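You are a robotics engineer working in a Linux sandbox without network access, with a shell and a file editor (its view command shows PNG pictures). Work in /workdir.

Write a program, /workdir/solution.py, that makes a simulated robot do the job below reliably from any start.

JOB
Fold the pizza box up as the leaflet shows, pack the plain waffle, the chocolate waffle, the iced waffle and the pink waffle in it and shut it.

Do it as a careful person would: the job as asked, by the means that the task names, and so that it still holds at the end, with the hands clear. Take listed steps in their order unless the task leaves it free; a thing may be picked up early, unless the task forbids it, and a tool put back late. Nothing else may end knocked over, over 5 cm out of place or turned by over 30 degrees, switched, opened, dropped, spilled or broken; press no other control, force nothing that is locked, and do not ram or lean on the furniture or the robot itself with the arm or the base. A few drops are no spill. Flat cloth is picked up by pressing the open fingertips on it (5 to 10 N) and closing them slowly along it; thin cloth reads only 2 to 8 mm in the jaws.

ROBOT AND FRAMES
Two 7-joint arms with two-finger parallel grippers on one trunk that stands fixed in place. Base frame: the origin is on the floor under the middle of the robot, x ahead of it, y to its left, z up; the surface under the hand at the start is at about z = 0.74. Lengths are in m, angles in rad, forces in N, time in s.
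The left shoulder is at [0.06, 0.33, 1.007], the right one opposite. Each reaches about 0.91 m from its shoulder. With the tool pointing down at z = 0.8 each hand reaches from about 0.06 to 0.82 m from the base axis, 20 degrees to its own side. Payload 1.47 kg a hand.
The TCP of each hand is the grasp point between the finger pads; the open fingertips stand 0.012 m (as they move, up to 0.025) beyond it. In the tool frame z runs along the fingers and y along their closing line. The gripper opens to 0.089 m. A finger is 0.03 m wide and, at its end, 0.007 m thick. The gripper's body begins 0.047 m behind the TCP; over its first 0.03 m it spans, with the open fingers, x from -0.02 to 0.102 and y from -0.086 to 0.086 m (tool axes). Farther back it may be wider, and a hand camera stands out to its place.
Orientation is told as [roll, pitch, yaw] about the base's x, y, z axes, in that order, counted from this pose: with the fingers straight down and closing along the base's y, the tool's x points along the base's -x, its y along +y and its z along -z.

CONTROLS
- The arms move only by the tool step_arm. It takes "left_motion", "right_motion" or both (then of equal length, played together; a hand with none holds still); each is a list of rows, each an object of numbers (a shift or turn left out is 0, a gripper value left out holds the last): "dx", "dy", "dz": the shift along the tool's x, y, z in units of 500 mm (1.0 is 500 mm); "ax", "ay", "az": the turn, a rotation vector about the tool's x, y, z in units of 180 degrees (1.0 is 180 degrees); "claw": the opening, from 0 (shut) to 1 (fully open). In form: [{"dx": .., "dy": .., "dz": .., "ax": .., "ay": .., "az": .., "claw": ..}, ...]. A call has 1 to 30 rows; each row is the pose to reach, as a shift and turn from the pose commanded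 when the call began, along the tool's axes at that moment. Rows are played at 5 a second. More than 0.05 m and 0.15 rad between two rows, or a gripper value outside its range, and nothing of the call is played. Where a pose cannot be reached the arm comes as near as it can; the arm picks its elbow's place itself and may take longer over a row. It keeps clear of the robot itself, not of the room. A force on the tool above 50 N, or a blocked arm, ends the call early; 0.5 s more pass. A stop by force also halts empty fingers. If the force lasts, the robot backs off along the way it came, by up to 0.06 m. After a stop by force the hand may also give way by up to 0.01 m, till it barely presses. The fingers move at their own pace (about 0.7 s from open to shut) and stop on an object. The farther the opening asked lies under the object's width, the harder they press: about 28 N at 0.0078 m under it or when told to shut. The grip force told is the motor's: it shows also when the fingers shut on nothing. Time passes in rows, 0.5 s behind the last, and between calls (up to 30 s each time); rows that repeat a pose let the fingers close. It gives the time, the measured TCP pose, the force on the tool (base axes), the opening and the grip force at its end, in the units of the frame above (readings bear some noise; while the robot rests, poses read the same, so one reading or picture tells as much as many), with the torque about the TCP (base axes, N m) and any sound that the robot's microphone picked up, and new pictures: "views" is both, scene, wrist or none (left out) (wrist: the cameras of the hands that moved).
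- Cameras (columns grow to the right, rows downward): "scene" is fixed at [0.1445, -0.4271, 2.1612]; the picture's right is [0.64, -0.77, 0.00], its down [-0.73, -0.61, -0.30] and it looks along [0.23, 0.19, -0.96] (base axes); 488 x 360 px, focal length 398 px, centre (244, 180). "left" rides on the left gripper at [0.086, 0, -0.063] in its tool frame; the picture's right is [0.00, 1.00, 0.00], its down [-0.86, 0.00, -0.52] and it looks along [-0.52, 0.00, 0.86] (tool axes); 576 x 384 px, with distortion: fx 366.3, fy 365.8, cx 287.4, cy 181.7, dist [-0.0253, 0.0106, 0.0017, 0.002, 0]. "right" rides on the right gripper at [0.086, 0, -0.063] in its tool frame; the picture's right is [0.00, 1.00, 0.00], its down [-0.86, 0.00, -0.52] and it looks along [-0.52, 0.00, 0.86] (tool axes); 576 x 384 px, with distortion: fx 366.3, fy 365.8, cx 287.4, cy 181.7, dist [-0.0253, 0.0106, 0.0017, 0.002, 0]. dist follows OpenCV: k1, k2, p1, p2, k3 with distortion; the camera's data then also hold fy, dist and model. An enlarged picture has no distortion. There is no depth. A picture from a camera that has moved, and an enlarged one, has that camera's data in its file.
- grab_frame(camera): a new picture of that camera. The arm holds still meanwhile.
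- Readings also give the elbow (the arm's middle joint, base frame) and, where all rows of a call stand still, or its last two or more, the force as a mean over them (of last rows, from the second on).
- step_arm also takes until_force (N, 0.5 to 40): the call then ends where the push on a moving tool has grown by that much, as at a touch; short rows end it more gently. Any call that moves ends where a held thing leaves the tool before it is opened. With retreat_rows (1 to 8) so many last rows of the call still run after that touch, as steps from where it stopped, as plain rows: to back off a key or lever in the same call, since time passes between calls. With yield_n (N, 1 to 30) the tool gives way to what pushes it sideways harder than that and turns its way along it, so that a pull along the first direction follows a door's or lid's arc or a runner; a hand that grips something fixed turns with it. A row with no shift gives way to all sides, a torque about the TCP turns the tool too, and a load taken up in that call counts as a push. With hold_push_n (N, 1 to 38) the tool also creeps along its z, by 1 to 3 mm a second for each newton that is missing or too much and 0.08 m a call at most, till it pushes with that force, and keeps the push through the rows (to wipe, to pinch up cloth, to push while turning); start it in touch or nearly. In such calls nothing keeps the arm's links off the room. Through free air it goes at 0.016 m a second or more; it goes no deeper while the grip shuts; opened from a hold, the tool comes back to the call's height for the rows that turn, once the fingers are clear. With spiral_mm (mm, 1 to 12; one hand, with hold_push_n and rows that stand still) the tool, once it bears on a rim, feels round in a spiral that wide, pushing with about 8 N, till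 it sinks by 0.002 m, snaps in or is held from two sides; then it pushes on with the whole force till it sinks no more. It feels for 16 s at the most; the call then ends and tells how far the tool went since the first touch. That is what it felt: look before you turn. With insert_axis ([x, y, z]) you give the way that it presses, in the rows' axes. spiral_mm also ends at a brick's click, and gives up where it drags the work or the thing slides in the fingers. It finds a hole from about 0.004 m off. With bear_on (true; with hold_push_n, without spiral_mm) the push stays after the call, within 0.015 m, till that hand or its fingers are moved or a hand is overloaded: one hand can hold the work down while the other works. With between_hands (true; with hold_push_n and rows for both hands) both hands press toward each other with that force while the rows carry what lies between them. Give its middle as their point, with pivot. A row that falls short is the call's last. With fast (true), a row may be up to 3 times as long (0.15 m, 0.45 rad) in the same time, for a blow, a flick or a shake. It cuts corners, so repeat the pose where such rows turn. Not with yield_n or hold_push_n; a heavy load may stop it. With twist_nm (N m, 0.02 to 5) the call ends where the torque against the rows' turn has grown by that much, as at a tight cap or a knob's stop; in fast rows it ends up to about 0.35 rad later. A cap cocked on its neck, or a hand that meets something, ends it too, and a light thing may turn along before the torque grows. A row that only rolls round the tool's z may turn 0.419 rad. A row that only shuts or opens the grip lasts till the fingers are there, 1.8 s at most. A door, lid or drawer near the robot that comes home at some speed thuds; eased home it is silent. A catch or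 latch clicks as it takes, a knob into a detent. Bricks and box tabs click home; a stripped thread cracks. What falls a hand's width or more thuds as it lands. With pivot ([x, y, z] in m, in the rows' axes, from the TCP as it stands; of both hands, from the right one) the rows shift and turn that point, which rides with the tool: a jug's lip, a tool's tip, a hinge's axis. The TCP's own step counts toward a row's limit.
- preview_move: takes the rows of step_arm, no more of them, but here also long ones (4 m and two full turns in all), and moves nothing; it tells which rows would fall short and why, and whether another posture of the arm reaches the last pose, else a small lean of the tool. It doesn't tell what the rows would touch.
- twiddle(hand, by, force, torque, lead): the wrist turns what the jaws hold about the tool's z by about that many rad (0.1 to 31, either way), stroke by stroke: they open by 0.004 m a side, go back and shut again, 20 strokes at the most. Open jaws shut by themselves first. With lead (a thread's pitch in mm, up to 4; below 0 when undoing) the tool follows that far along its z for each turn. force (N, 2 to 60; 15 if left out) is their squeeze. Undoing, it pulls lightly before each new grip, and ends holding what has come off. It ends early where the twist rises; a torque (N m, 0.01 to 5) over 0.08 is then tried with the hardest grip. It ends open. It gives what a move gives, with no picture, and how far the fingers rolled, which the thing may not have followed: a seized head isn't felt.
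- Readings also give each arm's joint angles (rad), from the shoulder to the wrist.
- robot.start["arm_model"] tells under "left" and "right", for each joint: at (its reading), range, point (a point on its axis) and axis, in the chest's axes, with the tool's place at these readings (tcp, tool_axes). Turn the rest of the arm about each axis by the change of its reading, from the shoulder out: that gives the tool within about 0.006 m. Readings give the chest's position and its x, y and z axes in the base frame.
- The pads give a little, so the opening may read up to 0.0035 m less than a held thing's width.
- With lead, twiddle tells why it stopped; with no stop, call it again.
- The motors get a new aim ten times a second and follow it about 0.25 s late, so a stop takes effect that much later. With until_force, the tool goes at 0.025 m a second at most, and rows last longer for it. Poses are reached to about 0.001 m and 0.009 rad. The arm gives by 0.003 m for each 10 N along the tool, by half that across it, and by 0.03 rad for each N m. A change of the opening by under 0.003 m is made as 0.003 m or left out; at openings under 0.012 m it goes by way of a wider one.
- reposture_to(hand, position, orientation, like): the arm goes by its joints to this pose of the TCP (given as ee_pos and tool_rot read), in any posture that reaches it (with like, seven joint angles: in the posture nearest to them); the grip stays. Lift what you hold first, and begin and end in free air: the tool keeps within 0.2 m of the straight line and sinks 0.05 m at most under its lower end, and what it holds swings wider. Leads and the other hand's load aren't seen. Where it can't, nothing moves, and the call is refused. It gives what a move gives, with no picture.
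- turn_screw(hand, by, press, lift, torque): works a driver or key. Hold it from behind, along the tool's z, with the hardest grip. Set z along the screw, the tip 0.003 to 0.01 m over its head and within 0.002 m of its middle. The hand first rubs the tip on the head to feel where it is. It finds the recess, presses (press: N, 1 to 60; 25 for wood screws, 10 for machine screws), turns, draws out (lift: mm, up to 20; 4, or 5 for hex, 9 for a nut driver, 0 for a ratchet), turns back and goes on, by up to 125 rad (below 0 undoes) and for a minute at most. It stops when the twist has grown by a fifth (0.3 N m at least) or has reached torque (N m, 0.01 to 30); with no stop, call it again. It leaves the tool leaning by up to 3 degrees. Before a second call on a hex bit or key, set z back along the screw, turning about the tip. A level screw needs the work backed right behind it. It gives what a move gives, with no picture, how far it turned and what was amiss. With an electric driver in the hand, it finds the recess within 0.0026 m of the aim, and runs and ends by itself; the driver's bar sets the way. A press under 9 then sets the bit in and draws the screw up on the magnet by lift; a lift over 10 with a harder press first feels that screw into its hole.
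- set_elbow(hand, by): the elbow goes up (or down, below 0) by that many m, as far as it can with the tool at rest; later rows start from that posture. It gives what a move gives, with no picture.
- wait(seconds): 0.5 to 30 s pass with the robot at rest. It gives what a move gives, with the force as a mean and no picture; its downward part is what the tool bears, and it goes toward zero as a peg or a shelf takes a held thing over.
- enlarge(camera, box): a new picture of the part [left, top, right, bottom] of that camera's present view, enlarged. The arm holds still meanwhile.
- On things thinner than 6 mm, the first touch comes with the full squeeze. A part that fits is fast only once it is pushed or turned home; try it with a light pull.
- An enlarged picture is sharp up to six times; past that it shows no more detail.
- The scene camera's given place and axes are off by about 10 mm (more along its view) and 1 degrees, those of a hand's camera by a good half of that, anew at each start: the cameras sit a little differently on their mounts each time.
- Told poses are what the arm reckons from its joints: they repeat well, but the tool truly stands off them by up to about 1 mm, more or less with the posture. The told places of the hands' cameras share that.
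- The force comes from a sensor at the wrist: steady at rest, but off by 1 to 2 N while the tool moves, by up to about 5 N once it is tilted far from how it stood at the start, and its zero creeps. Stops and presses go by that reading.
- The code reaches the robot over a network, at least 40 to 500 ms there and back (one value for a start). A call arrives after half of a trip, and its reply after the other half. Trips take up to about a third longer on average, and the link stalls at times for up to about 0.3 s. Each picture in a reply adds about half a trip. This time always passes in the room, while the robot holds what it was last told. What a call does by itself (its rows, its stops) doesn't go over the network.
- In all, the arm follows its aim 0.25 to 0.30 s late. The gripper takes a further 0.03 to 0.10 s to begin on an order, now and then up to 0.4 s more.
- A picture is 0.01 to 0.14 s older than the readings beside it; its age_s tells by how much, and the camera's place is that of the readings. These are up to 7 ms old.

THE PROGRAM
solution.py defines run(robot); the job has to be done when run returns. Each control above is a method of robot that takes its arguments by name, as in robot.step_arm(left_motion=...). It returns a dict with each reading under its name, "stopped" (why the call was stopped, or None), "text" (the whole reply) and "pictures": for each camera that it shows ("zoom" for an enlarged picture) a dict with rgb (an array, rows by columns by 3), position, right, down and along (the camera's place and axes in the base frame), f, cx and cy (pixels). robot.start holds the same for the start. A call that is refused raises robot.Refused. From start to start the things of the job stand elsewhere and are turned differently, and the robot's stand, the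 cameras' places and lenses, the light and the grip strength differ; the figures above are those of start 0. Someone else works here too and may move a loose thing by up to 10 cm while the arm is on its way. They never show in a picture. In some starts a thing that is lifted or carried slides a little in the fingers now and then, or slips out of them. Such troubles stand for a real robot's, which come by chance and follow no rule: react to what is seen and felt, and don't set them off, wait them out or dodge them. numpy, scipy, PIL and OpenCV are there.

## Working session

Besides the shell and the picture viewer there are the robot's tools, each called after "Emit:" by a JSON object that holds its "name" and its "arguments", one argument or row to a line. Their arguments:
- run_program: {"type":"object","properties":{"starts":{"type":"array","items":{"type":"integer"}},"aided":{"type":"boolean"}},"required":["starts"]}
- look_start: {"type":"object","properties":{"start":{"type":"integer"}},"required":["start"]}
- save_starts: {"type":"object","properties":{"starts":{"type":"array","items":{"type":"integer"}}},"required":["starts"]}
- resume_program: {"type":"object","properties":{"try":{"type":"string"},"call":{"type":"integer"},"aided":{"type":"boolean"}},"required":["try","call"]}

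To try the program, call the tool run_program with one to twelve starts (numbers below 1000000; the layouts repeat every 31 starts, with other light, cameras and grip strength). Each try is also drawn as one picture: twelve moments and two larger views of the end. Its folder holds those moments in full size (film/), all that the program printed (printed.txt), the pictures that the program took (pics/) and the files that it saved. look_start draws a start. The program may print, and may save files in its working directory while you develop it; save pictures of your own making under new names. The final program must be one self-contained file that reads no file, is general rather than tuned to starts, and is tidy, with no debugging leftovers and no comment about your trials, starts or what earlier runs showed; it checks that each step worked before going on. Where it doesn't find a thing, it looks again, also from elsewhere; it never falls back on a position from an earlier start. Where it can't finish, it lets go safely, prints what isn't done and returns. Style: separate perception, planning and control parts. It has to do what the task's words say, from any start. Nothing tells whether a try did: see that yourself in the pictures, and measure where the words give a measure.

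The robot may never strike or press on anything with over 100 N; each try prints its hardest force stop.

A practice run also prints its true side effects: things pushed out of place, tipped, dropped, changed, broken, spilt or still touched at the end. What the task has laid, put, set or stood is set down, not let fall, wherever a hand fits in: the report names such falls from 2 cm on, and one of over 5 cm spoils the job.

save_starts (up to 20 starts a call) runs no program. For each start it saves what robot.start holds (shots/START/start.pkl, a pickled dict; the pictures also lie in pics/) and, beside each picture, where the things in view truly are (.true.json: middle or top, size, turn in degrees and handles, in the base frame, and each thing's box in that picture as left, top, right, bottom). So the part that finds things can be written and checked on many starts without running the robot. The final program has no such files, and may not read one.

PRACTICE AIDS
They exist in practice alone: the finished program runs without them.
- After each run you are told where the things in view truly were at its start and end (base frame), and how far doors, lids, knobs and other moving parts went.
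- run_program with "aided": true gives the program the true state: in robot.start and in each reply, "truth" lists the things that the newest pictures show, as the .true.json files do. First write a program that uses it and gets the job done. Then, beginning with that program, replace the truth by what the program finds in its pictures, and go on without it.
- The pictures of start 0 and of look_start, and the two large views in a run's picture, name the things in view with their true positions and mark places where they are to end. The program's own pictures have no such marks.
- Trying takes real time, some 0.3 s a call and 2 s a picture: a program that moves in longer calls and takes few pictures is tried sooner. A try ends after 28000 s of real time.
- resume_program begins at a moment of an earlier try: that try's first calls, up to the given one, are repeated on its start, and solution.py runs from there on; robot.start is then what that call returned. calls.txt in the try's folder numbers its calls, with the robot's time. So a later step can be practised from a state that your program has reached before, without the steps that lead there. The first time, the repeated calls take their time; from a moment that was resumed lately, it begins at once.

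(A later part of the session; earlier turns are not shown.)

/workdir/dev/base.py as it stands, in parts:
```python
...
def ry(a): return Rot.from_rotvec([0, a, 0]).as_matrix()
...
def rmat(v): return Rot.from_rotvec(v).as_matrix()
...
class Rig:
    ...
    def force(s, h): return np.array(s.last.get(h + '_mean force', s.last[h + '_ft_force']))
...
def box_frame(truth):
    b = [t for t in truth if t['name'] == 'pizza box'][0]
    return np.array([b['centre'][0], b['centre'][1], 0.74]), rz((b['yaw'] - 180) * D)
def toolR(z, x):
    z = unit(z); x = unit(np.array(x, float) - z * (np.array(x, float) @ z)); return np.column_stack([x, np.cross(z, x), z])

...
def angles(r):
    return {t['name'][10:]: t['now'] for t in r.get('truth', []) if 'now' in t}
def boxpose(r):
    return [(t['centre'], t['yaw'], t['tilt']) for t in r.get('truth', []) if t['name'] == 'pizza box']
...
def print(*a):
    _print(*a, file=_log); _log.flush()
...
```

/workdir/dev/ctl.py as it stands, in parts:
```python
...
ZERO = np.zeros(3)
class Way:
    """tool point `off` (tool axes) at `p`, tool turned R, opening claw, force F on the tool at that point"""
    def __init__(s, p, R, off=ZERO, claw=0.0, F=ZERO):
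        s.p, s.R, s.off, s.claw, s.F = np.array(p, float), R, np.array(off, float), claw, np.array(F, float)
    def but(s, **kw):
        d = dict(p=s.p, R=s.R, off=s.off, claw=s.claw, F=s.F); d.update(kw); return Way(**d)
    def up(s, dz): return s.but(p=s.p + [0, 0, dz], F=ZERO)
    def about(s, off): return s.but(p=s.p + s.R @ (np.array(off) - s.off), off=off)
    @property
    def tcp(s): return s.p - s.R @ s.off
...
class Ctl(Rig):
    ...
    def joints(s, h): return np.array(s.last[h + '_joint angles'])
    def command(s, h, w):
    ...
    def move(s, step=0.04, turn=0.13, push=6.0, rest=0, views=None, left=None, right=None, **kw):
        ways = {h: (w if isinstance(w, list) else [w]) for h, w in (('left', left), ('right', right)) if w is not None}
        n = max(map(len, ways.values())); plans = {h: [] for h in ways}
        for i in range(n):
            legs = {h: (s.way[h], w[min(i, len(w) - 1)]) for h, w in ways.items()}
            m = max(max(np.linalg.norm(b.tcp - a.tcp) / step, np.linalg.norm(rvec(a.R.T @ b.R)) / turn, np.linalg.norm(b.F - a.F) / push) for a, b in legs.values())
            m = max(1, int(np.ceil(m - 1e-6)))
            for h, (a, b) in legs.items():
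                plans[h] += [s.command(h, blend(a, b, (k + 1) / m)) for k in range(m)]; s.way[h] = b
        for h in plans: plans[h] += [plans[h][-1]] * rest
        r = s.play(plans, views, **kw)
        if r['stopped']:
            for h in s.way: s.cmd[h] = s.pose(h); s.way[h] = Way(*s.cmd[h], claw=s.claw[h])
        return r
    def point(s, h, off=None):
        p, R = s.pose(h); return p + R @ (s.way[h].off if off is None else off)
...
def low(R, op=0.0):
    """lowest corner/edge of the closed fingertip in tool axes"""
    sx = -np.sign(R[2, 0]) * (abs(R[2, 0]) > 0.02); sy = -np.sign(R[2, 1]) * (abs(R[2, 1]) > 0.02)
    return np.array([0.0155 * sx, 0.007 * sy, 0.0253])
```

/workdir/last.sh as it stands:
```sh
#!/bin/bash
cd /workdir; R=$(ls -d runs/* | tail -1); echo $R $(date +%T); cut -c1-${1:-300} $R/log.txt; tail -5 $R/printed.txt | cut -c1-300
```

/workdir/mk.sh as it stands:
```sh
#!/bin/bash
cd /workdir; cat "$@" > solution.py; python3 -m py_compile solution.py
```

Emit:
{"name": "run_program", "arguments": {
  "starts": [21],
  "aided": true
}}

```text
start 21: the program ran to its end; ended at 51 s after 22 calls; force stops 0; side effects: picnic is still touched; picnic left side is still touched; picture: runs/019_start21/film.png
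truly, at the start (base frame, m): pizza box middle [0.503, -0.113, 0.741], turned 180.0 degrees; plain waffle middle [0.554, 0.261, 0.757], turned 6.0 degrees; pizza box inside top [0.503, -0.115, 0.743], turned 180.0 degrees; chocolate waffle middle [0.466, 0.256, 0.757], turned 1.0 degrees; iced waffle middle [0.547, 0.386, 0.757], turned -1.0 degrees; pink waffle middle [0.459, 0.381, 0.757], turned 5.0 degrees; pizza box right front ear middle [0.378, 0.02, 0.741], turned to -0.0 degrees (shut 90.0, open 0.0); waffle board middle [0.506, 0.321, 0.744], turned 3.0 degrees; pizza box right side middle [0.378, -0.113, 0.741], turned to 0.0 degrees (shut 90.0, open 0.0); pizza box front wall middle [0.503, 0.018, 0.741], turned to -0.0 degrees (shut 90.0, open 0.0); pizza box wall top middle [0.503, 0.045, 0.741], turned to 0.0 degrees (shut 90.0, open 0.0); pizza box inner wall middle [0.503, 0.072, 0.741], turned to 0.0 degrees (shut 90.0, open 0.0); pizza box right back ear middle [0.378, -0.243, 0.741], turned to 0.0 degrees (shut 90.0, open 0.0); pizza box back wall middle [0.503, -0.244, 0.741], turned to -0.0 degrees (shut 90.0, open 0.0); pizza box left front ear middle [0.629, 0.02, 0.741], turned to -0.0 degrees (shut 90.0, open 0.0); pizza box left side middle [0.629, -0.113, 0.741], turned to 0.0 degrees (shut 90.0, open 0.0)
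truly, at the end (base frame, m): pizza box middle [0.503, -0.113, 0.741], turned 180.0 degrees; plain waffle middle [0.554, 0.261, 0.757], turned 6.0 degrees; pizza box inside top [0.503, -0.115, 0.743], turned 180.0 degrees; chocolate waffle middle [0.466, 0.256, 0.757], turned 1.0 degrees; iced waffle middle [0.547, 0.386, 0.757], turned -1.0 degrees; pink waffle middle [0.459, 0.381, 0.757], turned 5.0 degrees; pizza box left side middle [0.611, -0.113, 0.765], turned to 75.8 degrees (shut 90.0, open 0.0); pizza box back wall middle [0.503, -0.244, 0.741], turned to 0.0 degrees (shut 90.0, open 0.0); pizza box left back ear middle [0.611, -0.243, 0.765], turned to 0.0 degrees (shut 90.0, open 0.0); pizza box left front ear middle [0.611, 0.019, 0.765], turned to 0.0 degrees (shut 90.0, open 0.0); pizza box front wall middle [0.503, 0.018, 0.741], turned to -0.0 degrees (shut 90.0, open 0.0); pizza box right side middle [0.378, -0.113, 0.742], turned to 0.0 degrees (shut 90.0, open 0.0); pizza box wall top middle [0.503, 0.045, 0.742], turned to -0.0 degrees (shut 90.0, open 0.0); pizza box inner wall middle [0.504, 0.072, 0.742], turned to -0.0 degrees (shut 90.0, open 0.0); pizza box right back ear middle [0.378, -0.243, 0.742], turned to 0.0 degrees (shut 90.0, open 0.0); pizza box lid middle [0.503, -0.369, 0.741], turned to -0.0 degrees (shut 90.0, open 0.0)
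truly, parts that move: pizza box right front ear turns from 90 (shut) to 0 (open) degrees: -0 at the start, -0 to -0 on the way, 0 at the end; pizza box right side turns from 90 (shut) to 0 (open) degrees: 0 at the start, 0 to 0 on the way, 0 at the end; pizza box front wall turns from 90 (shut) to 0 (open) degrees: -0 at the start, -0 to -0 on the way, -0 at the end; pizza box wall top turns from 90 (shut) to 0 (open) degrees: 0 at the start, 0 to 0 on the way, -0 at the end; pizza box inner wall turns from 90 (shut) to 0 (open) degrees: 0 at the start, 0 to 0 on the way, -0 at the end; pizza box right back ear turns from 90 (shut) to 0 (open) degrees: 0 at the start, 0 to 0 on the way, 0 at the end; pizza box back wall turns from 90 (shut) to 0 (open) degrees: -0 at the start, -0 to -0 on the way, 0 at the end; pizza box left front ear turns from 90 (shut) to 0 (open) degrees: -0 at the start, -0 to -0 on the way, 0 at the end
```

```bash
cd /workdir; ./last.sh
```

```text
runs/019_start21 20:17:21
  posture right [ 0.4  0.7 -0.1  1.1  0.1  1.3  0.3] [0.389, 0.73, -0.089, 1.145, 0.068, 1.285, 0.302] None
  posture left [ 0.7  0.2 -0.   2.1  0.5  0.5  1.8] [0.646, 0.204, -0.007, 2.072, 0.471, 0.51, 1.794] None
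[4] hold t=14.5 | l p=[ 523.  -116.4   30.5] e=[ 8.8 -7.  28.3] F=[-1.6  0.1 32.6] o=0.0 | r p=[ 673.4 -113.2   25.1] e=[0.4 0.2 2.6] F=[1.2 0.4 2.7] o=0.0
[149.8  -0.9  -0.2] [12.   0.8  2.9] [-6.3  0.  33.2] [([0.504, -0.113, 0.741], 180.0, 0)]
0 [149.6  -0.9  -0. ] [21.7  0.2  2. ] [20.  0.] [-13.5  -0.4  32.7] 0.1 [([0.504, -0.113, 0.741], 180.0, 0)]
4 [149.1  -0.5   2.9] [22.4  0.1 -0.5] [20.1 -0.2] [-13.8  -0.2  32.7] 3.7 [([0.504, -0.113, 0.741], 180.0, 0)]
10 [148.5  -0.8   8. ] [21.6 -0.1 -0.8] [20.4 -0.4] [-13.9  -0.1  32.8] 9.9 [([0.503, -0.113, 0.741], 180.0, 0)]
18 [146.6  -0.7  15.3] [21.6 -0.7  0.4] [21.2 -0.5] [-14.4  -0.7  32.8] 18.9 [([0.503, -0.113, 0.741], 180.0, 0)]
30 [142.8  -0.8  24. ] [20.9 -0.7  4.8] [20.8  3.9] [-14.4  -0.7  32.6] 30.6 [([0.503, -0.113, 0.741], 180.0, 0)]
45 [135.5  -0.9  33.6] [18.4 -0.6 10.2] [19.1  9.2] [-13.8   0.1  33.7] 45.3 [([0.503, -0.113, 0.741], 180.0, 0)]
[12] off t=30.4 | l p=[ 523.1 -116.5   30.6] e=[ 6.1 -4.9 19.5] F=[-1.2  0.3 23.1] o=0.0 | r p=[ 674.  -112.3   65. ] e=[ 0.1  0.7 -0. ] F=[ 0.3 -0.2  0. ] o=0.0
{'left side': 19.9, 'back wall': 0.0, 'front wall': 0.0, 'right side': 0.0, 'left front ear': 0.0, 'left back ear': 0.0, 'wall top': -0.0, 'inner wall': -0.0, 'right back ear': 0.0, 'right front ear': 0.0} [([0.503, -0.113, 0.741], 180.0, 0)]
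(140, 12) [141.4  -0.1  17. ] [ 6.2 -0.7  0.2] [-4.6  0.3 23.3] 34.4 [([0.503, -0.113, 0.741], 180.0, 0)]
(124, 26) [125.6  -0.1  32. ] [ 8.3 -0.8  3.5] [-4.6  0.2 23.3] 60.6 [([0.503, -0.113, 0.741], 180.0, 0)]
(105, 33) [102.7   0.7  32.7] [ 6.2 -0.   0.6] [-6.6  1.4 24.4] 90.1 [([0.503, -0.113, 0.741], 180.0, 0)]
(98, 33) [94.5  0.7 32.2] [ 6.3 -0.2  0.3] [-6.9  0.6 23.2] 104.9 [([0.503, -0.113, 0.741], 180.0, 0)]
(115, 33) [115.    0.5  32.9] [ 2.   0.6 -0.1] [-0.9  0.  23.1] 74.8 [([0.503, -0.113, 0.741], 180.0, 0)]
(91, 33) [86.3 -0.4 29.3] [ 6.5 -0.4  0.5] [-6.9  0.7 23.3] 120.0 [([0.503, -0.113, 0.741], 180.0, 0)]
(115, 33) [114.7   0.3  33.1] [ 0.8 -0.3  0. ] [-1.1  0.2 23.4] 75.5 [([0.503, -0.113, 0.741], 180.0, 0)]
(86, 32) [80.8 -0.2 28.3] [ 5.7 -0.5  1.2] [-6.4  0.8 23.2] 129.2 [([0.503, -0.113, 0.741], 180.0, 0)]
(115, 30) [114.4   0.5  30.6] [ 1.  -0.  -0.1] [-0.8  0.2 23.3] 75.7 [([0.503, -0.113, 0.741], 180.0, 0)]
```

```bash
cd /workdir; cat runs/019_start21/calls.txt | cut -c1-100; cat > dev/e10.py <<'EOF'

def run(robot):
    print(robot.start.keys())
    g = Ctl(robot); o, B = np.array([0.503, -0.113, 0.74]), np.eye(3)
    W = lambda u, v, z: o + B @ np.array([u, v, z]) / 1000
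    Rr = B @ ry(1.0 * D) @ toolR([0, 0, -1], [1, 0, 0]); C = np.array([-0.0155, 0, 0.0253])
    P = lambda u, z, fu=0, fz=0: Way(W(u, 0, z), Rr, C, 0, B @ [fu, 0, fz])
    at = lambda: B.T @ (g.point('right') - o) * 1000
    Rl = toolR(B @ [0.2, -0.45, -1], B @ [0, 1, 0])
    H = lambda fu, fz: Way(W(20, 0, 3), Rl, low(Rl), 0, B @ [fu, 0, fz])
    g.way['left'] = H(0, 25); g.cmd['left'] = g.command('left', H(0, 25))[:2]
    def st(u, z, fu=0, fz=0, n=2):
        r = g.move(left=H(-0.6 * fu, 25), right=P(u, z, fu, fz), step=0.01, rest=n, views='scene'); print((u, z), at(), g.force('right'), angles(r).get('left side'))
    st(150, 30)
    robot.wait(seconds=20); print(angles(robot.grab_frame(camera='scene')).get('left side'))
    st(112, 30, 1); st(102, 30, 3); st(85, 30, 5, 2); st(70, 24, 4, 4); st(150, 30)
    st(102, 30, 3); st(70, 24, 4, 4); st(65, 10, 2, 6); st(65, 7, 0, 15); st(70, 50); st(150, 50)
    robot.wait(seconds=20); print(angles(robot.grab_frame(camera='scene')).get('left side'))
EOF
./mk.sh dev/base.py dev/kin.py dev/ctl.py dev/e10.py
```

```text
1 4.0 s reposture_to
2 10.0 s reposture_to
3 11.9 s step_arm
4 14.5 s step_arm
5 16.7 s step_arm
6 18.9 s step_arm
7 20.6 s step_arm
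8 22.3 s step_arm
9 24.2 s step_arm
10 26.4 s step_arm
11 28.7 s step_arm
12 30.4 s step_arm
13 32.4 s step_arm
14 34.1 s step_arm
15 36.3 s step_arm
16 38.4 s step_arm
17 40.1 s step_arm
18 42.0 s step_arm
19 44.1 s step_arm
20 46.3 s step_arm
21 48.6 s step_arm
22 50.9 s step_arm
```

Emit:
{"name": "resume_program", "arguments": {
  "try": "019_start21",
  "call": 22,
  "aided": true
}}

```text
start 21: the program ran to its end; ended at 119 s after 16 calls; force stops 0; side effects: picnic is still touched; picture: runs/020_start21/film.png
truly, at the start (base frame, m): pizza box middle [0.503, -0.113, 0.741], turned 180.0 degrees; plain waffle middle [0.554, 0.261, 0.757], turned 6.0 degrees; pizza box inside top [0.503, -0.115, 0.743], turned 180.0 degrees; chocolate waffle middle [0.466, 0.256, 0.757], turned 1.0 degrees; iced waffle middle [0.547, 0.386, 0.757], turned -1.0 degrees; pink waffle middle [0.459, 0.381, 0.757], turned 5.0 degrees; pizza box right front ear middle [0.378, 0.02, 0.741], turned to -0.0 degrees (shut 90.0, open 0.0); waffle board middle [0.506, 0.321, 0.744], turned 3.0 degrees; pizza box right side middle [0.378, -0.113, 0.741], turned to 0.0 degrees (shut 90.0, open 0.0); pizza box front wall middle [0.503, 0.018, 0.741], turned to -0.0 degrees (shut 90.0, open 0.0); pizza box wall top middle [0.503, 0.045, 0.741], turned to 0.0 degrees (shut 90.0, open 0.0); pizza box inner wall middle [0.503, 0.072, 0.741], turned to 0.0 degrees (shut 90.0, open 0.0); pizza box right back ear middle [0.378, -0.243, 0.741], turned to 0.0 degrees (shut 90.0, open 0.0); pizza box back wall middle [0.503, -0.244, 0.741], turned to -0.0 degrees (shut 90.0, open 0.0); pizza box left front ear middle [0.629, 0.02, 0.741], turned to -0.0 degrees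 (shut 90.0, open 0.0); pizza box left side middle [0.629, -0.113, 0.741], turned to 0.0 degrees (shut 90.0, open 0.0)
truly, at the end (base frame, m): pizza box middle [0.503, -0.113, 0.741], turned 180.0 degrees; plain waffle middle [0.554, 0.261, 0.757], turned 6.0 degrees; chocolate waffle middle [0.466, 0.256, 0.757], turned 1.0 degrees; iced waffle middle [0.547, 0.386, 0.757], turned -1.0 degrees; pink waffle middle [0.459, 0.381, 0.757], turned 5.0 degrees; pizza box left side middle [0.607, -0.113, 0.766], turned to 84.2 degrees (shut 90.0, open 0.0); pizza box back wall middle [0.503, -0.244, 0.741], turned to 0.0 degrees (shut 90.0, open 0.0); pizza box front wall middle [0.503, 0.018, 0.741], turned to -0.0 degrees (shut 90.0, open 0.0); pizza box left back ear middle [0.621, -0.24, 0.764], turned to -31.1 degrees (shut 90.0, open 0.0); pizza box left front ear middle [0.622, 0.015, 0.764], turned to -31.1 degrees (shut 90.0, open 0.0); pizza box right side middle [0.377, -0.113, 0.742], turned to 0.0 degrees (shut 90.0, open 0.0); pizza box wall top middle [0.503, 0.045, 0.742], turned to -0.0 degrees (shut 90.0, open 0.0); pizza box inner wall middle [0.503, 0.072, 0.742], turned to -0.0 degrees (shut 90.0, open 0.0); pizza box right front ear middle [0.378, 0.02, 0.742], turned to -0.0 degrees (shut 90.0, open 0.0); pizza box leaflet middle [0.93, -0.082, 0.873], turned -81.0 degrees; pizza box lid middle [0.503, -0.369, 0.741], turned to -0.0 degrees (shut 90.0, open 0.0)
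truly, parts that move: pizza box right front ear turns from 90 (shut) to 0 (open) degrees: -0 at the start, -0 to -0 on the way, -0 at the end; pizza box right side turns from 90 (shut) to 0 (open) degrees: 0 at the start, 0 to 0 on the way, 0 at the end; pizza box front wall turns from 90 (shut) to 0 (open) degrees: -0 at the start, -0 to -0 on the way, -0 at the end; pizza box wall top turns from 90 (shut) to 0 (open) degrees: 0 at the start, 0 to 0 on the way, -0 at the end; pizza box inner wall turns from 90 (shut) to 0 (open) degrees: 0 at the start, 0 to 0 on the way, -0 at the end; pizza box right back ear turns from 90 (shut) to 0 (open) degrees: 0 at the start, 0 to 0 on the way, 0 at the end; pizza box back wall turns from 90 (shut) to 0 (open) degrees: -0 at the start, -0 to -0 on the way, 0 at the end; pizza box left front ear turns from 90 (shut) to 0 (open) degrees: -0 at the start, -54.6 to -0 on the way, -31.1 at the end
```

```bash
cd /workdir; ./last.sh
```

```text
runs/020_start21 20:23:02
dict_keys(['stopped', 'text', 'time_s', 'left_ee_pos', 'left_tool_rot', 'left_ft_force', 'left_mean force', 'left_ft_torque', 'left_opening', 'left_grasp_force', 'left_joint angles', 'left_elbow', 'right_ee_pos', 'right_tool_rot', 'right_ft_force', 'right_mean force', 'right_ft_torque', 'right_openi
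(150, 30) [150.3  -0.5  29.6] [ 0.2 -0.2 -0. ] 68.3
68.3
(112, 30) [111.5  -0.4  29.6] [1.4 0.1 0.5] 79.3
(102, 30) [101.2  -0.1  29.4] [ 3.1 -0.2  0.9] 93.8
(85, 30) [83.8 -0.4 28.4] [5.3 0.2 0.7] 124.8
(70, 24) [73.6 -0.9 26.2] [11.8  0.2  5. ] 139.5
(150, 30) [150.1  -0.2  29.6] [ 0.2 -0.1  0.1] 76.2
(102, 30) [100.8   0.2  29.8] [ 2.3 -0.1  0.4] 94.2
(70, 24) [73.4 -1.4 26.3] [12.4 -0.3  4.9] 139.5
(65, 10) [70.8 -1.3 22.7] [ 6.7 -3.5 23.1] 146.2
(65, 7) [69.3 -1.2 17.4] [ 4.7 -4.5 30.5] 154.5
(70, 50) [69.8 -0.1 49.9] [0.  0.1 0. ] 87.8
(150, 50) [149.9  -0.8  50. ] [ 0.3 -0.1 -0.1] 84.2
84.2
```

```bash
cd /workdir; cat > dev/steps.py <<'EOF'

SHOULDER = {'left': np.array([0.06, 0.33]), 'right': np.array([0.06, -0.33])}
UP = np.array([0, 0, 1.0]); U = np.array([1.0, 0, 0]); V = np.array([0, 1.0, 0])
def wrap(a): return (a + np.pi) % (2 * np.pi) - np.pi
def bearing(h, p): return np.arctan2(p[1] - SHOULDER[h][1], p[0] - SHOULDER[h][0])
def split(h, w):
    c = np.cross(-UP, w.R[:, 2]); n = np.linalg.norm(c)
    lean = c / max(n, 1e-9) * np.arctan2(n, -w.R[2, 2])
    x = rmat(-lean) @ w.R[:, 0]
    return lean, wrap(np.arctan2(x[1], x[0]) - bearing(h, w.tcp))
def transit(g, h, w, safe=0.74 + 0.13, **kw):
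    a = g.way[h].about(ZERO).but(F=ZERO); b = w.about(ZERO).but(F=ZERO)
    a1 = a.but(p=np.r_[a.p[:2], max(a.p[2], safe)]); b1 = b.but(p=np.r_[b.p[:2], max(b.p[2], safe)])
    (la, ra), (lb, rb) = split(h, a1), split(h, b1)
    n = int(np.ceil(max(abs(rb - ra) / 0.5, np.linalg.norm(b1.p - a1.p) / 0.16, 1))); ways = [a1]
    for k in range(1, n + 1):
        t = k / n; p = a1.p + (b1.p - a1.p) * t; az = bearing(h, p) + ra + (rb - ra) * t
        ways.append(Way(p, rmat(la + (lb - la) * t) @ toolR(-UP, [np.cos(az), np.sin(az), 0]), claw=a.claw + (b.claw - a.claw) * t))
    return g.move(**{h: ways + [w]}, **kw)
class Box:
    def __init__(s, o, B): s.o, s.B = np.array(o), B
    def at(s, *p): return s.o + s.B @ np.array(p[0] if len(p) == 1 else p, float) / 1000
    def of(s, p): return s.B.T @ (p - s.o) * 1000
    def tool(s, z, x): return s.B @ toolR(z, x)
def look(g):
    r = g.robot.grab_frame(camera='scene'); return Box(*box_frame(r['truth']))
SHORT = {'left side': 'LS', 'right side': 'RS', 'left front ear': 'LF', 'right front ear': 'RF', 'left back ear': 'LB', 'right back ear': 'RB', 'front wall': 'FW', 'wall top': 'WT', 'inner wall': 'IW', 'back wall': 'BW', 'lid': 'LID', 'left lid wing': 'LW', 'right lid wing': 'RW', 'lid flap': 'FL'}
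def rep(g, box, tag, h=None, r=None):
    r = r or g.robot.grab_frame(camera='scene'); a = angles(r)
    t = ' '.join(f'{v}={a[k]:.0f}' for k, v in SHORT.items() if k in a and abs(a[k]) > 0.6)
    bp = [(np.round(box.of(np.array(c))).tolist(), round(y - 180 - np.arctan2(box.B[1, 0], box.B[0, 0]) / D), tl) for c, y, tl in boxpose(r)]
    print(tag, f't={g.last["time_s"]}', *([box.of(g.point(h)), box.B.T @ g.force(h)] if h else []), t, *bp)
OTHER = {'left': 'right', 'right': 'left'}
def hold(g, box, h, u, v, press=25, lean=(0, 0.45), z=3):
    s = 1 if h == 'left' else -1
    R = box.tool([-lean[0], -s * lean[1], -1], [0, s, 0])
    w = Way(box.at(u, v, z), R, low(R))
    transit(g, h, w.up(0.006))
    g.move(**{h: [w, w.but(F=UP * press)]}, step=0.004)
    return w.but(F=UP * press)
def unhold(g, h):
    w = g.way[h]; g.move(**{h: [w.but(F=ZERO), w.up(0.01)]}, step=0.005); g.move(**{h: w.up(0.10)})
def against(g, h, grip, ways, share=0.65, **kw):
    return g.move(**{h: ways, OTHER[h]: [grip.but(F=grip.F - share * w.F * [1, 1, 0]) for w in ways]}, **kw)
class Panel:
    """a panel hinged on the table: point of the hinge, outward direction, width, yield moment"""
    def __init__(s, box, hinge, out, width, moment, cam):
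        s.box, s.h, s.d, s.L, s.M = box, np.array([*hinge, 1.5]), np.array(out, float), width, moment
        s.R = box.tool(-UP - 0.017 * s.d, cam)
        s.off = np.array([-0.0155 * np.sign(s.d @ cam), 0, 0.0253])
    def way(s, out, z, f_out=0, f_z=0):
        p = s.h + s.d * out; p[2] = z
        return Way(s.box.at(p), s.R, s.off, 0, s.box.B @ (s.d * f_out + UP * f_z))
    def arc(s, a, r, side, N=0, T=0):
        c, n = np.cos(a * D), np.sin(a * D)
        return s.way(r * c + side * n, 1.5 + r * n - side * c, N * c + T * n, N * n - T * c)
def lift(g, h, grip, P, N=20, top=45):
    transit(g, h, P.way(P.L + 6, 4))
    against(g, h, grip, [P.way(P.L + 6, 0), P.way(P.L + 6, 0, 0, 3), P.way(P.L, 0, 2, 3), P.way(P.L, 0, N / 2, 3), P.way(P.L, 0.3, N, 2)], step=0.004, push=3, rest=1)
    Ty = P.M / P.L * 1000
    against(g, h, grip, [P.arc(a, P.L, 1.2, N, Ty * min(a / 18, 1)) for a in (4, 10, 18, 27, 36, 45) if a <= top], step=0.003, push=3, rest=1)
    rep(g, P.box, 'lifted', h)
    w = P.arc(top, P.L, 1.2)
    against(g, h, grip, [P.way(P.L + 6, P.L * np.sin(top * D))], step=0.005)
def sweep(g, h, grip, P, top=140):
    transit(g, h, P.way(P.L + 6, 3), safe=0)
    ways = [P.way(P.L - 2, 3)]
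    for a in (30, 45, 60, 75):
        c, n = np.cos(a * D), np.sin(a * D)
        ways.append(P.way(P.L * c + 1.5 * n, max(3, P.L * (n - 0.3)), 0.8 * P.M / P.L * 1000))
    r = 0.68 * P.L
    ways += [P.arc(a, r, 1.5, 0, 0.6 * P.M / r * 1000) for a in np.linspace(90, top, 5)]
    against(g, h, grip, ways, step=0.006, rest=2)
    rep(g, P.box, 'swept', h)
    against(g, h, grip, [P.arc(a, r, 1.5) for a in np.linspace(top, 90, 4)[1:]] + [P.way(P.L * 0.8, r)], step=0.012)
    rep(g, P.box, 'left', h)
def sides(g, box, top=140):
    grip = hold(g, box, 'left', 25, 45, 35, lean=(0, 0.5))
    for s in (1, -1):
        lift(g, 'right', grip, Panel(box, (s * 101.5, 45), s * U, 48.3, 0.33, U))
        sweep(g, 'right', grip, Panel(box, (s * 101.5, -35), s * U, 48.3, 0.33, U), top)
    g.move(right=g.way['right'].up(0.1)); unhold(g, 'left')
def ear(g, box, h, grip, su, sv, top=150, z=22, lean=14):
    R = box.tool(-UP, U); hinge = np.array([su * (101.5 + (z + 10) * np.tan(lean * D)), sv * 103, z])
    def at(a, r=38, gap=0):
        d = sv * V * np.cos(a * D) - su * U * np.sin(a * D); n = su * U * np.cos(a * D) + sv * V * np.sin(a * D)
        c = np.array([15.5 * np.clip(n[0] * 3, -1, 1), 8 * np.clip(n[1] * 3, -1, 1), 0])
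        return Way(box.at(hinge + d * r + n * (1.5 + gap) + c), R, [0, 0, 0.0253])
    transit(g, h, at(0, gap=22))
    for part in (np.arange(0, 91, 15), np.linspace(105, top, 4)):
        against(g, h, grip, [at(a) for a in part], step=0.008, rest=2); rep(g, box, f'ear {part[-1]}', h)
    g.move(**{h: [at(a) for a in np.linspace(top, 60, 5)[1:]]}, step=0.015)
    g.move(**{h: g.way[h].up(0.08)}); rep(g, box, 'ear left', h)
def front_ears(g, box):
    transit(g, 'left', Way(box.at(0, 220, 130), box.tool(-UP, U)))
    grip = hold(g, box, 'right', 0, -70, 25)
    for su in (1, -1): ear(g, box, 'left', grip, su, 1)
    unhold(g, 'right')
EOF
cat > dev/main.py <<'EOF'

def run(robot):
    g = Ctl(robot); box = Box(*box_frame(robot.start['truth']))
    sides(g, box); print('CALL', g.n)
    front_ears(g, box)
    g.move(left=g.way['left'], right=g.way['right'], views='both')
EOF
cat > b.sh <<'EOF'
#!/bin/bash
cd /workdir; ./mk.sh dev/base.py dev/kin.py dev/ctl.py dev/steps.py dev/main.py
EOF
chmod +x b.sh; ./b.sh
```

```text
(no output)
```

Emit:
{"name": "run_program", "arguments": {
  "starts": [21],
  "aided": true
}}

```text
start 21: the program crashed; ended at 4 s after 2 calls; force stops 0; side effects: none; picture: runs/021_start21/film.png
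truly, at the start (base frame, m): pizza box middle [0.503, -0.113, 0.741], turned 180.0 degrees; plain waffle middle [0.554, 0.261, 0.757], turned 6.0 degrees; pizza box inside top [0.503, -0.115, 0.743], turned 180.0 degrees; chocolate waffle middle [0.466, 0.256, 0.757], turned 1.0 degrees; iced waffle middle [0.547, 0.386, 0.757], turned -1.0 degrees; pink waffle middle [0.459, 0.381, 0.757], turned 5.0 degrees; pizza box right front ear middle [0.378, 0.02, 0.741], turned to -0.0 degrees (shut 90.0, open 0.0); waffle board middle [0.506, 0.321, 0.744], turned 3.0 degrees; pizza box right side middle [0.378, -0.113, 0.741], turned to 0.0 degrees (shut 90.0, open 0.0); pizza box front wall middle [0.503, 0.018, 0.741], turned to -0.0 degrees (shut 90.0, open 0.0); pizza box wall top middle [0.503, 0.045, 0.741], turned to 0.0 degrees (shut 90.0, open 0.0); pizza box inner wall middle [0.503, 0.072, 0.741], turned to 0.0 degrees (shut 90.0, open 0.0); pizza box right back ear middle [0.378, -0.243, 0.741], turned to 0.0 degrees (shut 90.0, open 0.0); pizza box back wall middle [0.503, -0.244, 0.741], turned to -0.0 degrees (shut 90.0, open 0.0); pizza box left front ear middle [0.629, 0.02, 0.741], turned to -0.0 degrees (shut 90.0, open 0.0); pizza box left side middle [0.629, -0.113, 0.741], turned to 0.0 degrees (shut 90.0, open 0.0)
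truly, at the end (base frame, m): pizza box middle [0.503, -0.113, 0.741], turned 180.0 degrees; plain waffle middle [0.554, 0.261, 0.757], turned 6.0 degrees; pizza box inside top [0.503, -0.115, 0.743], turned 180.0 degrees; chocolate waffle middle [0.466, 0.256, 0.757], turned 1.0 degrees; iced waffle middle [0.547, 0.386, 0.757], turned -1.0 degrees; pink waffle middle [0.459, 0.381, 0.757], turned 5.0 degrees; pizza box front wall middle [0.503, 0.018, 0.741], turned to -0.0 degrees (shut 90.0, open 0.0); pizza box wall top middle [0.503, 0.045, 0.741], turned to 0.0 degrees (shut 90.0, open 0.0); pizza box inner wall middle [0.503, 0.072, 0.741], turned to 0.0 degrees (shut 90.0, open 0.0); pizza box right front ear middle [0.378, 0.02, 0.741], turned to -0.0 degrees (shut 90.0, open 0.0); pizza box left front ear middle [0.629, 0.02, 0.741], turned to -0.0 degrees (shut 90.0, open 0.0); pizza box right side middle [0.378, -0.113, 0.741], turned to 0.0 degrees (shut 90.0, open 0.0); pizza box left side middle [0.629, -0.113, 0.741], turned to 0.0 degrees (shut 90.0, open 0.0); pizza box back wall middle [0.503, -0.244, 0.741], turned to -0.0 degrees (shut 90.0, open 0.0); waffle board middle [0.506, 0.321, 0.744], turned 3.0 degrees; pizza box right back ear middle [0.378, -0.243, 0.741], turned to 0.0 degrees (shut 90.0, open 0.0)
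truly, parts that move: pizza box right front ear turns from 90 (shut) to 0 (open) degrees: -0 at the start, -0 to -0 on the way, -0 at the end; pizza box right side turns from 90 (shut) to 0 (open) degrees: 0 at the start, 0 to 0 on the way, 0 at the end; pizza box front wall turns from 90 (shut) to 0 (open) degrees: -0 at the start, -0 to -0 on the way, -0 at the end; pizza box wall top turns from 90 (shut) to 0 (open) degrees: 0 at the start, 0 to 0 on the way, 0 at the end; pizza box inner wall turns from 90 (shut) to 0 (open) degrees: 0 at the start, 0 to 0 on the way, 0 at the end; pizza box right back ear turns from 90 (shut) to 0 (open) degrees: 0 at the start, 0 to 0 on the way, 0 at the end; pizza box back wall turns from 90 (shut) to 0 (open) degrees: -0 at the start, -0 to -0 on the way, -0 at the end; pizza box left front ear turns from 90 (shut) to 0 (open) degrees: -0 at the start, -0 to -0 on the way, -0 at the end
Traceback (most recent call last):
  File "solution.py", line 322, in run
    sides(g, box); print('CALL', g.n)
    ~~~~~^^^^^^^^
  File "solution.py", line 298, in sides
    grip = hold(g, box, 'left', 25, 45, 35, lean=(0, 0.5))
  File "solution.py", line 259, in hold
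    g.move(**{h: [w, w.but(F=UP * press)]}, step=0.004)
    ~~~~~~^^^^^^^^^^^^^^^^^^^^^^^^^^^^^^^^^^^^^^^^^^^^^
  File "solution.py", line 209, in move
    r = s.play(plans, views, **kw)
  File "solution.py", line 109, in _play2
    r = _play(s, plans, views, **kw)
  File "solution.py", line 47, in play
    r = s.last = s.robot.step_arm(**args, **kw); s.n += 1
                 ~~~~~~~~~~~~~~~~^^^^^^^^^^^^^^
Refused: row 1 steps farther than a row can; nothing moved
```

```bash
cd /workdir; ./last.sh
```

```text
runs/021_start21 20:35:05
  note: ['left hand out of reach, approached as far as the arm can: row 13 (row 13: joint 7 at its end (1 is at the shoulder); short by 0.035 m and 0.105 rad)']
           ~~~~~~~~~~~~^^
Refused: row 1 steps farther than a row can; nothing moved
```

```bash
cd /workdir; python3 - <<'EOF'
s=open('dev/steps.py').read()
s=s.replace("""    n = int(np.ceil(max(abs(rb - ra) / 0.5""","""    ra = wrap(ra + g.joints(h)[6]) - g.joints(h)[6]
    n = int(np.ceil(max(abs(rb - ra) / 0.5""")
open('dev/steps.py','w').write(s)
s=open('dev/ctl.py').read()
s=s.replace("""        if r['stopped']:
""","""        if r['stopped'] or 'out of reach' in r['text']: raise SystemExit
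        if r['stopped']:
""").replace("if r['stopped'] or 'out of reach' in r['text']: raise SystemExit","if (r['stopped'] and not kw) or 'out of reach' in r['text']: raise Stop()")
s=s.replace("class Way:","class Stop(Exception): pass\nclass Way:")
open('dev/ctl.py','w').write(s)
open('dev/tail.py','w').write('''
_run = run
def run(robot):
    try: _run(robot)
    except Exception as e:
        import traceback; print(traceback.format_exc()[-900:])
''')
s=open('b.sh').read().replace('dev/main.py','dev/main.py dev/tail.py'); open('b.sh','w').write(s)
EOF
./b.sh
```

```text
(no output)
```

Emit:
{"name": "run_program", "arguments": {
  "starts": [21],
  "aided": true
}}

```text
start 21: the program ran to its end; ended at 4 s after 1 calls; force stops 0; side effects: none; picture: runs/022_start21/film.png
truly, at the start (base frame, m): pizza box middle [0.503, -0.113, 0.741], turned 180.0 degrees; plain waffle middle [0.554, 0.261, 0.757], turned 6.0 degrees; pizza box inside top [0.503, -0.115, 0.743], turned 180.0 degrees; chocolate waffle middle [0.466, 0.256, 0.757], turned 1.0 degrees; iced waffle middle [0.547, 0.386, 0.757], turned -1.0 degrees; pink waffle middle [0.459, 0.381, 0.757], turned 5.0 degrees; pizza box right front ear middle [0.378, 0.02, 0.741], turned to -0.0 degrees (shut 90.0, open 0.0); waffle board middle [0.506, 0.321, 0.744], turned 3.0 degrees; pizza box right side middle [0.378, -0.113, 0.741], turned to 0.0 degrees (shut 90.0, open 0.0); pizza box front wall middle [0.503, 0.018, 0.741], turned to -0.0 degrees (shut 90.0, open 0.0); pizza box wall top middle [0.503, 0.045, 0.741], turned to 0.0 degrees (shut 90.0, open 0.0); pizza box inner wall middle [0.503, 0.072, 0.741], turned to 0.0 degrees (shut 90.0, open 0.0); pizza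 box right back ear middle [0.378, -0.243, 0.741], turned to 0.0 degrees (shut 90.0, open 0.0); pizza box back wall middle [0.503, -0.244, 0.741], turned to -0.0 degrees (shut 90.0, open 0.0); pizza box left front ear middle [0.629, 0.02, 0.741], turned to -0.0 degrees (shut 90.0, open 0.0); pizza box left side middle [0.629, -0.113, 0.741], turned to 0.0 degrees (shut 90.0, open 0.0)
truly, at the end (base frame, m): pizza box middle [0.503, -0.113, 0.741], turned 180.0 degrees; plain waffle middle [0.554, 0.261, 0.757], turned 6.0 degrees; pizza box inside top [0.503, -0.115, 0.743], turned 180.0 degrees; chocolate waffle middle [0.466, 0.256, 0.757], turned 1.0 degrees; iced waffle middle [0.547, 0.386, 0.757], turned -1.0 degrees; pink waffle middle [0.459, 0.381, 0.757], turned 5.0 degrees; pizza box front wall middle [0.503, 0.018, 0.741], turned to -0.0 degrees (shut 90.0, open 0.0); pizza box wall top middle [0.503, 0.045, 0.741], turned to 0.0 degrees (shut 90.0, open 0.0); pizza box inner wall middle [0.503, 0.072, 0.741], turned to 0.0 degrees (shut 90.0, open 0.0); pizza box right front ear middle [0.378, 0.02, 0.741], turned to -0.0 degrees (shut 90.0, open 0.0); pizza box left front ear middle [0.629, 0.02, 0.741], turned to -0.0 degrees (shut 90.0, open 0.0); pizza box right side middle [0.378, -0.113, 0.741], turned to 0.0 degrees (shut 90.0, open 0.0); pizza box left side middle [0.629, -0.113, 0.741], turned to 0.0 degrees (shut 90.0, open 0.0); pizza box back wall middle [0.503, -0.244, 0.741], turned to -0.0 degrees (shut 90.0, open 0.0); waffle board middle [0.506, 0.321, 0.744], turned 3.0 degrees; pizza box right back ear middle [0.378, -0.243, 0.741], turned to 0.0 degrees (shut 90.0, open 0.0)
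truly, parts that move: pizza box right front ear turns from 90 (shut) to 0 (open) degrees: -0 at the start, -0 to -0 on the way, -0 at the end; pizza box right side turns from 90 (shut) to 0 (open) degrees: 0 at the start, 0 to 0 on the way, 0 at the end; pizza box front wall turns from 90 (shut) to 0 (open) degrees: -0 at the start, -0 to -0 on the way, -0 at the end; pizza box wall top turns from 90 (shut) to 0 (open) degrees: 0 at the start, 0 to 0 on the way, 0 at the end; pizza box inner wall turns from 90 (shut) to 0 (open) degrees: 0 at the start, 0 to 0 on the way, 0 at the end; pizza box right back ear turns from 90 (shut) to 0 (open) degrees: 0 at the start, 0 to 0 on the way, 0 at the end; pizza box back wall turns from 90 (shut) to 0 (open) degrees: -0 at the start, -0 to -0 on the way, -0 at the end; pizza box left front ear turns from 90 (shut) to 0 (open) degrees: -0 at the start, -0 to -0 on the way, -0 at the end
```

```bash
cd /workdir; ./last.sh
```

```text
runs/022_start21 20:35:50
  note: ['left hand out of reach, approached as far as the arm can: row 13 (row 13: joint 7 at its end (1 is at the shoulder); short by 0.035 m and 0.105 rad)']
Traceback (most recent call last):
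  File "solution.py", line 331, in run
    try: _run(robot)
         ~~~~^^^^^^^
  File "solution.py", line 325, in run
    sides(g, box); print('CALL', g.n)
    ~~~~~^^^^^^^^
  File "solution.py", line 301, in sides
    grip = hold(g, box, 'left', 25, 45, 35, lean=(0, 0.5))
  File "solution.py", line 261, in hold
    transit(g, h, w.up(0.006))
    ~~~~~~~^^^^^^^^^^^^^^^^^^^
  File "solution.py", line 242, in transit
    return g.move(**{h: ways + [w]}, **kw)
           ~~~~~~^^^^^^^^^^^^^^^^^^^^^^^^^
  File "solution.py", line 211, in move
    if (r['stopped'] and not kw) or 'out of reach' in r['text']: raise Stop()
                                                                 ^^^^^^^^^^^^
<run_path>.Stop
```

```bash
cd /workdir; python3 - <<'EOF'
s=open('dev/steps.py').read()
s=s.replace("""    ra = wrap(ra + g.joints(h)[6]) - g.joints(h)[6]
""","""    roll = g.joints(h)[6] * (1 if h == 'left' else -1); ra = wrap(ra - roll) + roll
""")
open('dev/steps.py','w').write(s)
EOF
./b.sh
```

```text
(no output)
```

Emit:
{"name": "run_program", "arguments": {
  "starts": [21],
  "aided": true
}}

```text
start 21: the program ran to its end; ended at 124 s after 49 calls; force stops 0; side effects: none; picture: runs/023_start21/film.png
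truly, at the start (base frame, m): pizza box middle [0.503, -0.113, 0.741], turned 180.0 degrees; plain waffle middle [0.554, 0.261, 0.757], turned 6.0 degrees; pizza box inside top [0.503, -0.115, 0.743], turned 180.0 degrees; chocolate waffle middle [0.466, 0.256, 0.757], turned 1.0 degrees; iced waffle middle [0.547, 0.386, 0.757], turned -1.0 degrees; pink waffle middle [0.459, 0.381, 0.757], turned 5.0 degrees; pizza box right front ear middle [0.378, 0.02, 0.741], turned to -0.0 degrees (shut 90.0, open 0.0); waffle board middle [0.506, 0.321, 0.744], turned 3.0 degrees; pizza box right side middle [0.378, -0.113, 0.741], turned to 0.0 degrees (shut 90.0, open 0.0); pizza box front wall middle [0.503, 0.018, 0.741], turned to -0.0 degrees (shut 90.0, open 0.0); pizza box wall top middle [0.503, 0.045, 0.741], turned to 0.0 degrees (shut 90.0, open 0.0); pizza box inner wall middle [0.503, 0.072, 0.741], turned to 0.0 degrees (shut 90.0, open 0.0); pizza box right back ear middle [0.378, -0.243, 0.741], turned to 0.0 degrees (shut 90.0, open 0.0); pizza box back wall middle [0.503, -0.244, 0.741], turned to -0.0 degrees (shut 90.0, open 0.0); pizza box left front ear middle [0.629, 0.02, 0.741], turned to -0.0 degrees (shut 90.0, open 0.0); pizza box left side middle [0.629, -0.113, 0.741], turned to 0.0 degrees (shut 90.0, open 0.0)
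truly, at the end (base frame, m): pizza box middle [0.503, -0.113, 0.741], turned 180.0 degrees; plain waffle middle [0.554, 0.261, 0.757], turned 6.0 degrees; pizza box inside top [0.503, -0.114, 0.743], turned 180.0 degrees; chocolate waffle middle [0.466, 0.256, 0.757], turned 1.0 degrees; iced waffle middle [0.547, 0.386, 0.757], turned -1.0 degrees; pink waffle middle [0.459, 0.381, 0.757], turned 5.0 degrees; pizza box right front ear middle [0.418, -0.004, 0.775], turned to 78.6 degrees (shut 90.0, open 0.0); pizza box back wall middle [0.503, -0.243, 0.742], turned to 0.0 degrees (shut 90.0, open 0.0); pizza box front wall middle [0.503, 0.018, 0.742], turned to 0.0 degrees (shut 90.0, open 0.0); pizza box wall top middle [0.503, 0.045, 0.742], turned to -0.0 degrees (shut 90.0, open 0.0); pizza box inner wall middle [0.503, 0.072, 0.742], turned to -0.0 degrees (shut 90.0, open 0.0); pizza box right side middle [0.392, -0.113, 0.764], turned to 66.4 degrees (shut 90.0, open 0.0); pizza box left side middle [0.614, -0.113, 0.764], turned to 66.7 degrees (shut 90.0, open 0.0); pizza box left back ear middle [0.615, -0.243, 0.763], turned to -1.2 degrees (shut 90.0, open 0.0); pizza box right back ear middle [0.392, -0.243, 0.763], turned to -0.9 degrees (shut 90.0, open 0.0); pizza box left front ear middle [0.588, -0.004, 0.775], turned to 78.5 degrees (shut 90.0, open 0.0)
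truly, parts that move: pizza box right front ear turns from 90 (shut) to 0 (open) degrees: -0 at the start, -5.2 to 148.1 on the way, 78.6 at the end; pizza box right side turns from 90 (shut) to 0 (open) degrees: 0 at the start, 0 to 137.2 on the way, 66.4 at the end; pizza box front wall turns from 90 (shut) to 0 (open) degrees: -0 at the start, -0 to -0 on the way, 0 at the end; pizza box wall top turns from 90 (shut) to 0 (open) degrees: 0 at the start, 0 to 0 on the way, -0 at the end; pizza box inner wall turns from 90 (shut) to 0 (open) degrees: 0 at the start, 0 to 0 on the way, -0 at the end; pizza box right back ear turns from 90 (shut) to 0 (open) degrees: 0 at the start, -5.2 to 0 on the way, -0.9 at the end; pizza box back wall turns from 90 (shut) to 0 (open) degrees: -0 at the start, -0 to -0 on the way, 0 at the end; pizza box left front ear turns from 90 (shut) to 0 (open) degrees: -0 at the start, -2.3 to 147 on the way, 78.5 at the end
```

```bash
cd /workdir; ./last.sh
```

```text
runs/023_start21 20:40:53
  note: ['the left wrist leant on something, up to 16 N']
lifted t=31.4 [135.2  45.   34.2] [17.5 -1.4  9.5] LS=46 ([0.0, 0.0, 1.0], -360, 0)
swept t=42.1 [ 78.3 -33.9  25.2] [4.4 0.1 7. ] LS=136 LF=-2 LB=-2 ([0.0, 0.0, 1.0], 0, 0)
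left t=45.6 [141.  -36.6  33.3] [ 0.  -0.7 -0.2] LS=72 LF=-1 LB=-1 ([0.0, 0.0, 1.0], 0, 0)
lifted t=57.0 [-132.3   44.5   34.3] [-13.7  -0.5   7. ] LS=72 RS=49 LF=-1 LB=-1 ([0.0, 0.0, 1.0], 0, 0)
swept t=67.0 [-76.  -35.2  24.8] [-5.7  0.   7.8] LS=72 RS=137 LF=-1 RF=-5 LB=-1 RB=-5 ([1.0, 0.0, 1.0], -360, 0)
left t=70.5 [-139.8  -34.4   32.6] [0.3 0.  0. ] LS=72 RS=72 LF=-1 RF=-1 LB=-1 RB=-1 ([1.0, 0.0, 1.0], -360, 0)
CALL 21
ear 90 t=94.9 [ 72.2 112.9  23. ] [ 0.7  1.1 -0.3] LS=78 RS=72 LF=101 RF=-1 LB=-1 RB=-1 ([0.0, 0.0, 1.0], -360, 0)
ear 150.0 t=98.1 [73.3 79.1 22.6] [-0.2  0.6 -0.5] LS=67 RS=72 LF=147 RF=-1 LB=-1 RB=-1 ([0.0, 0.0, 1.0], -360, 0)
ear left t=102.6 [ 93.3 130.9 102. ] [ 0.4 -0.1  0.3] LS=67 RS=72 LF=78 LB=-1 RB=-1 ([0.0, 0.0, 1.0], -360, 0)
ear 90 t=111.3 [-71.2 112.2  22.6] [0.3 0.9 0.1] LS=67 RS=79 LF=78 RF=102 LB=-1 RB=-1 ([0.0, 0.0, 1.0], -360, 0)
ear 150.0 t=114.5 [-73.2  78.2  23.2] [0.5 0.7 0.2] LS=67 RS=66 LF=78 RF=148 LB=-1 RB=-1 ([0.0, 0.0, 1.0], -360, 0)
ear left t=118.1 [-92.2 131.5 101.7] [ 0.3 -0.5 -0.7] LS=67 RS=66 RF=79 LB=-1 RB=-1 ([0.0, 0.0, 1.0], 0, 0)
```

```bash
cd /workdir; head -12 runs/023_start21/calls.txt; ls runs/023_start21/film; tail -3 runs/023_start21/calls.txt
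```

```text
1 6.8 s step_arm
2 11.7 s step_arm
3 14.0 s step_arm
4 22.3 s step_arm
5 24.0 s step_arm
6 27.2 s step_arm
7 31.4 s step_arm
8 31.7 s grab_frame
9 33.4 s step_arm
10 36.0 s step_arm
11 42.1 s step_arm
12 42.3 s grab_frame
00_0s.png
01_14s.png
02_32s.png
03_42s.png
04_53s.png
05_67s.png
06_76s.png
07_91s.png
08_98s.png
09_111s.png
10_118s.png
11_124s.png
47 120.7 s step_arm
48 122.1 s step_arm
49 123.1 s step_arm
```

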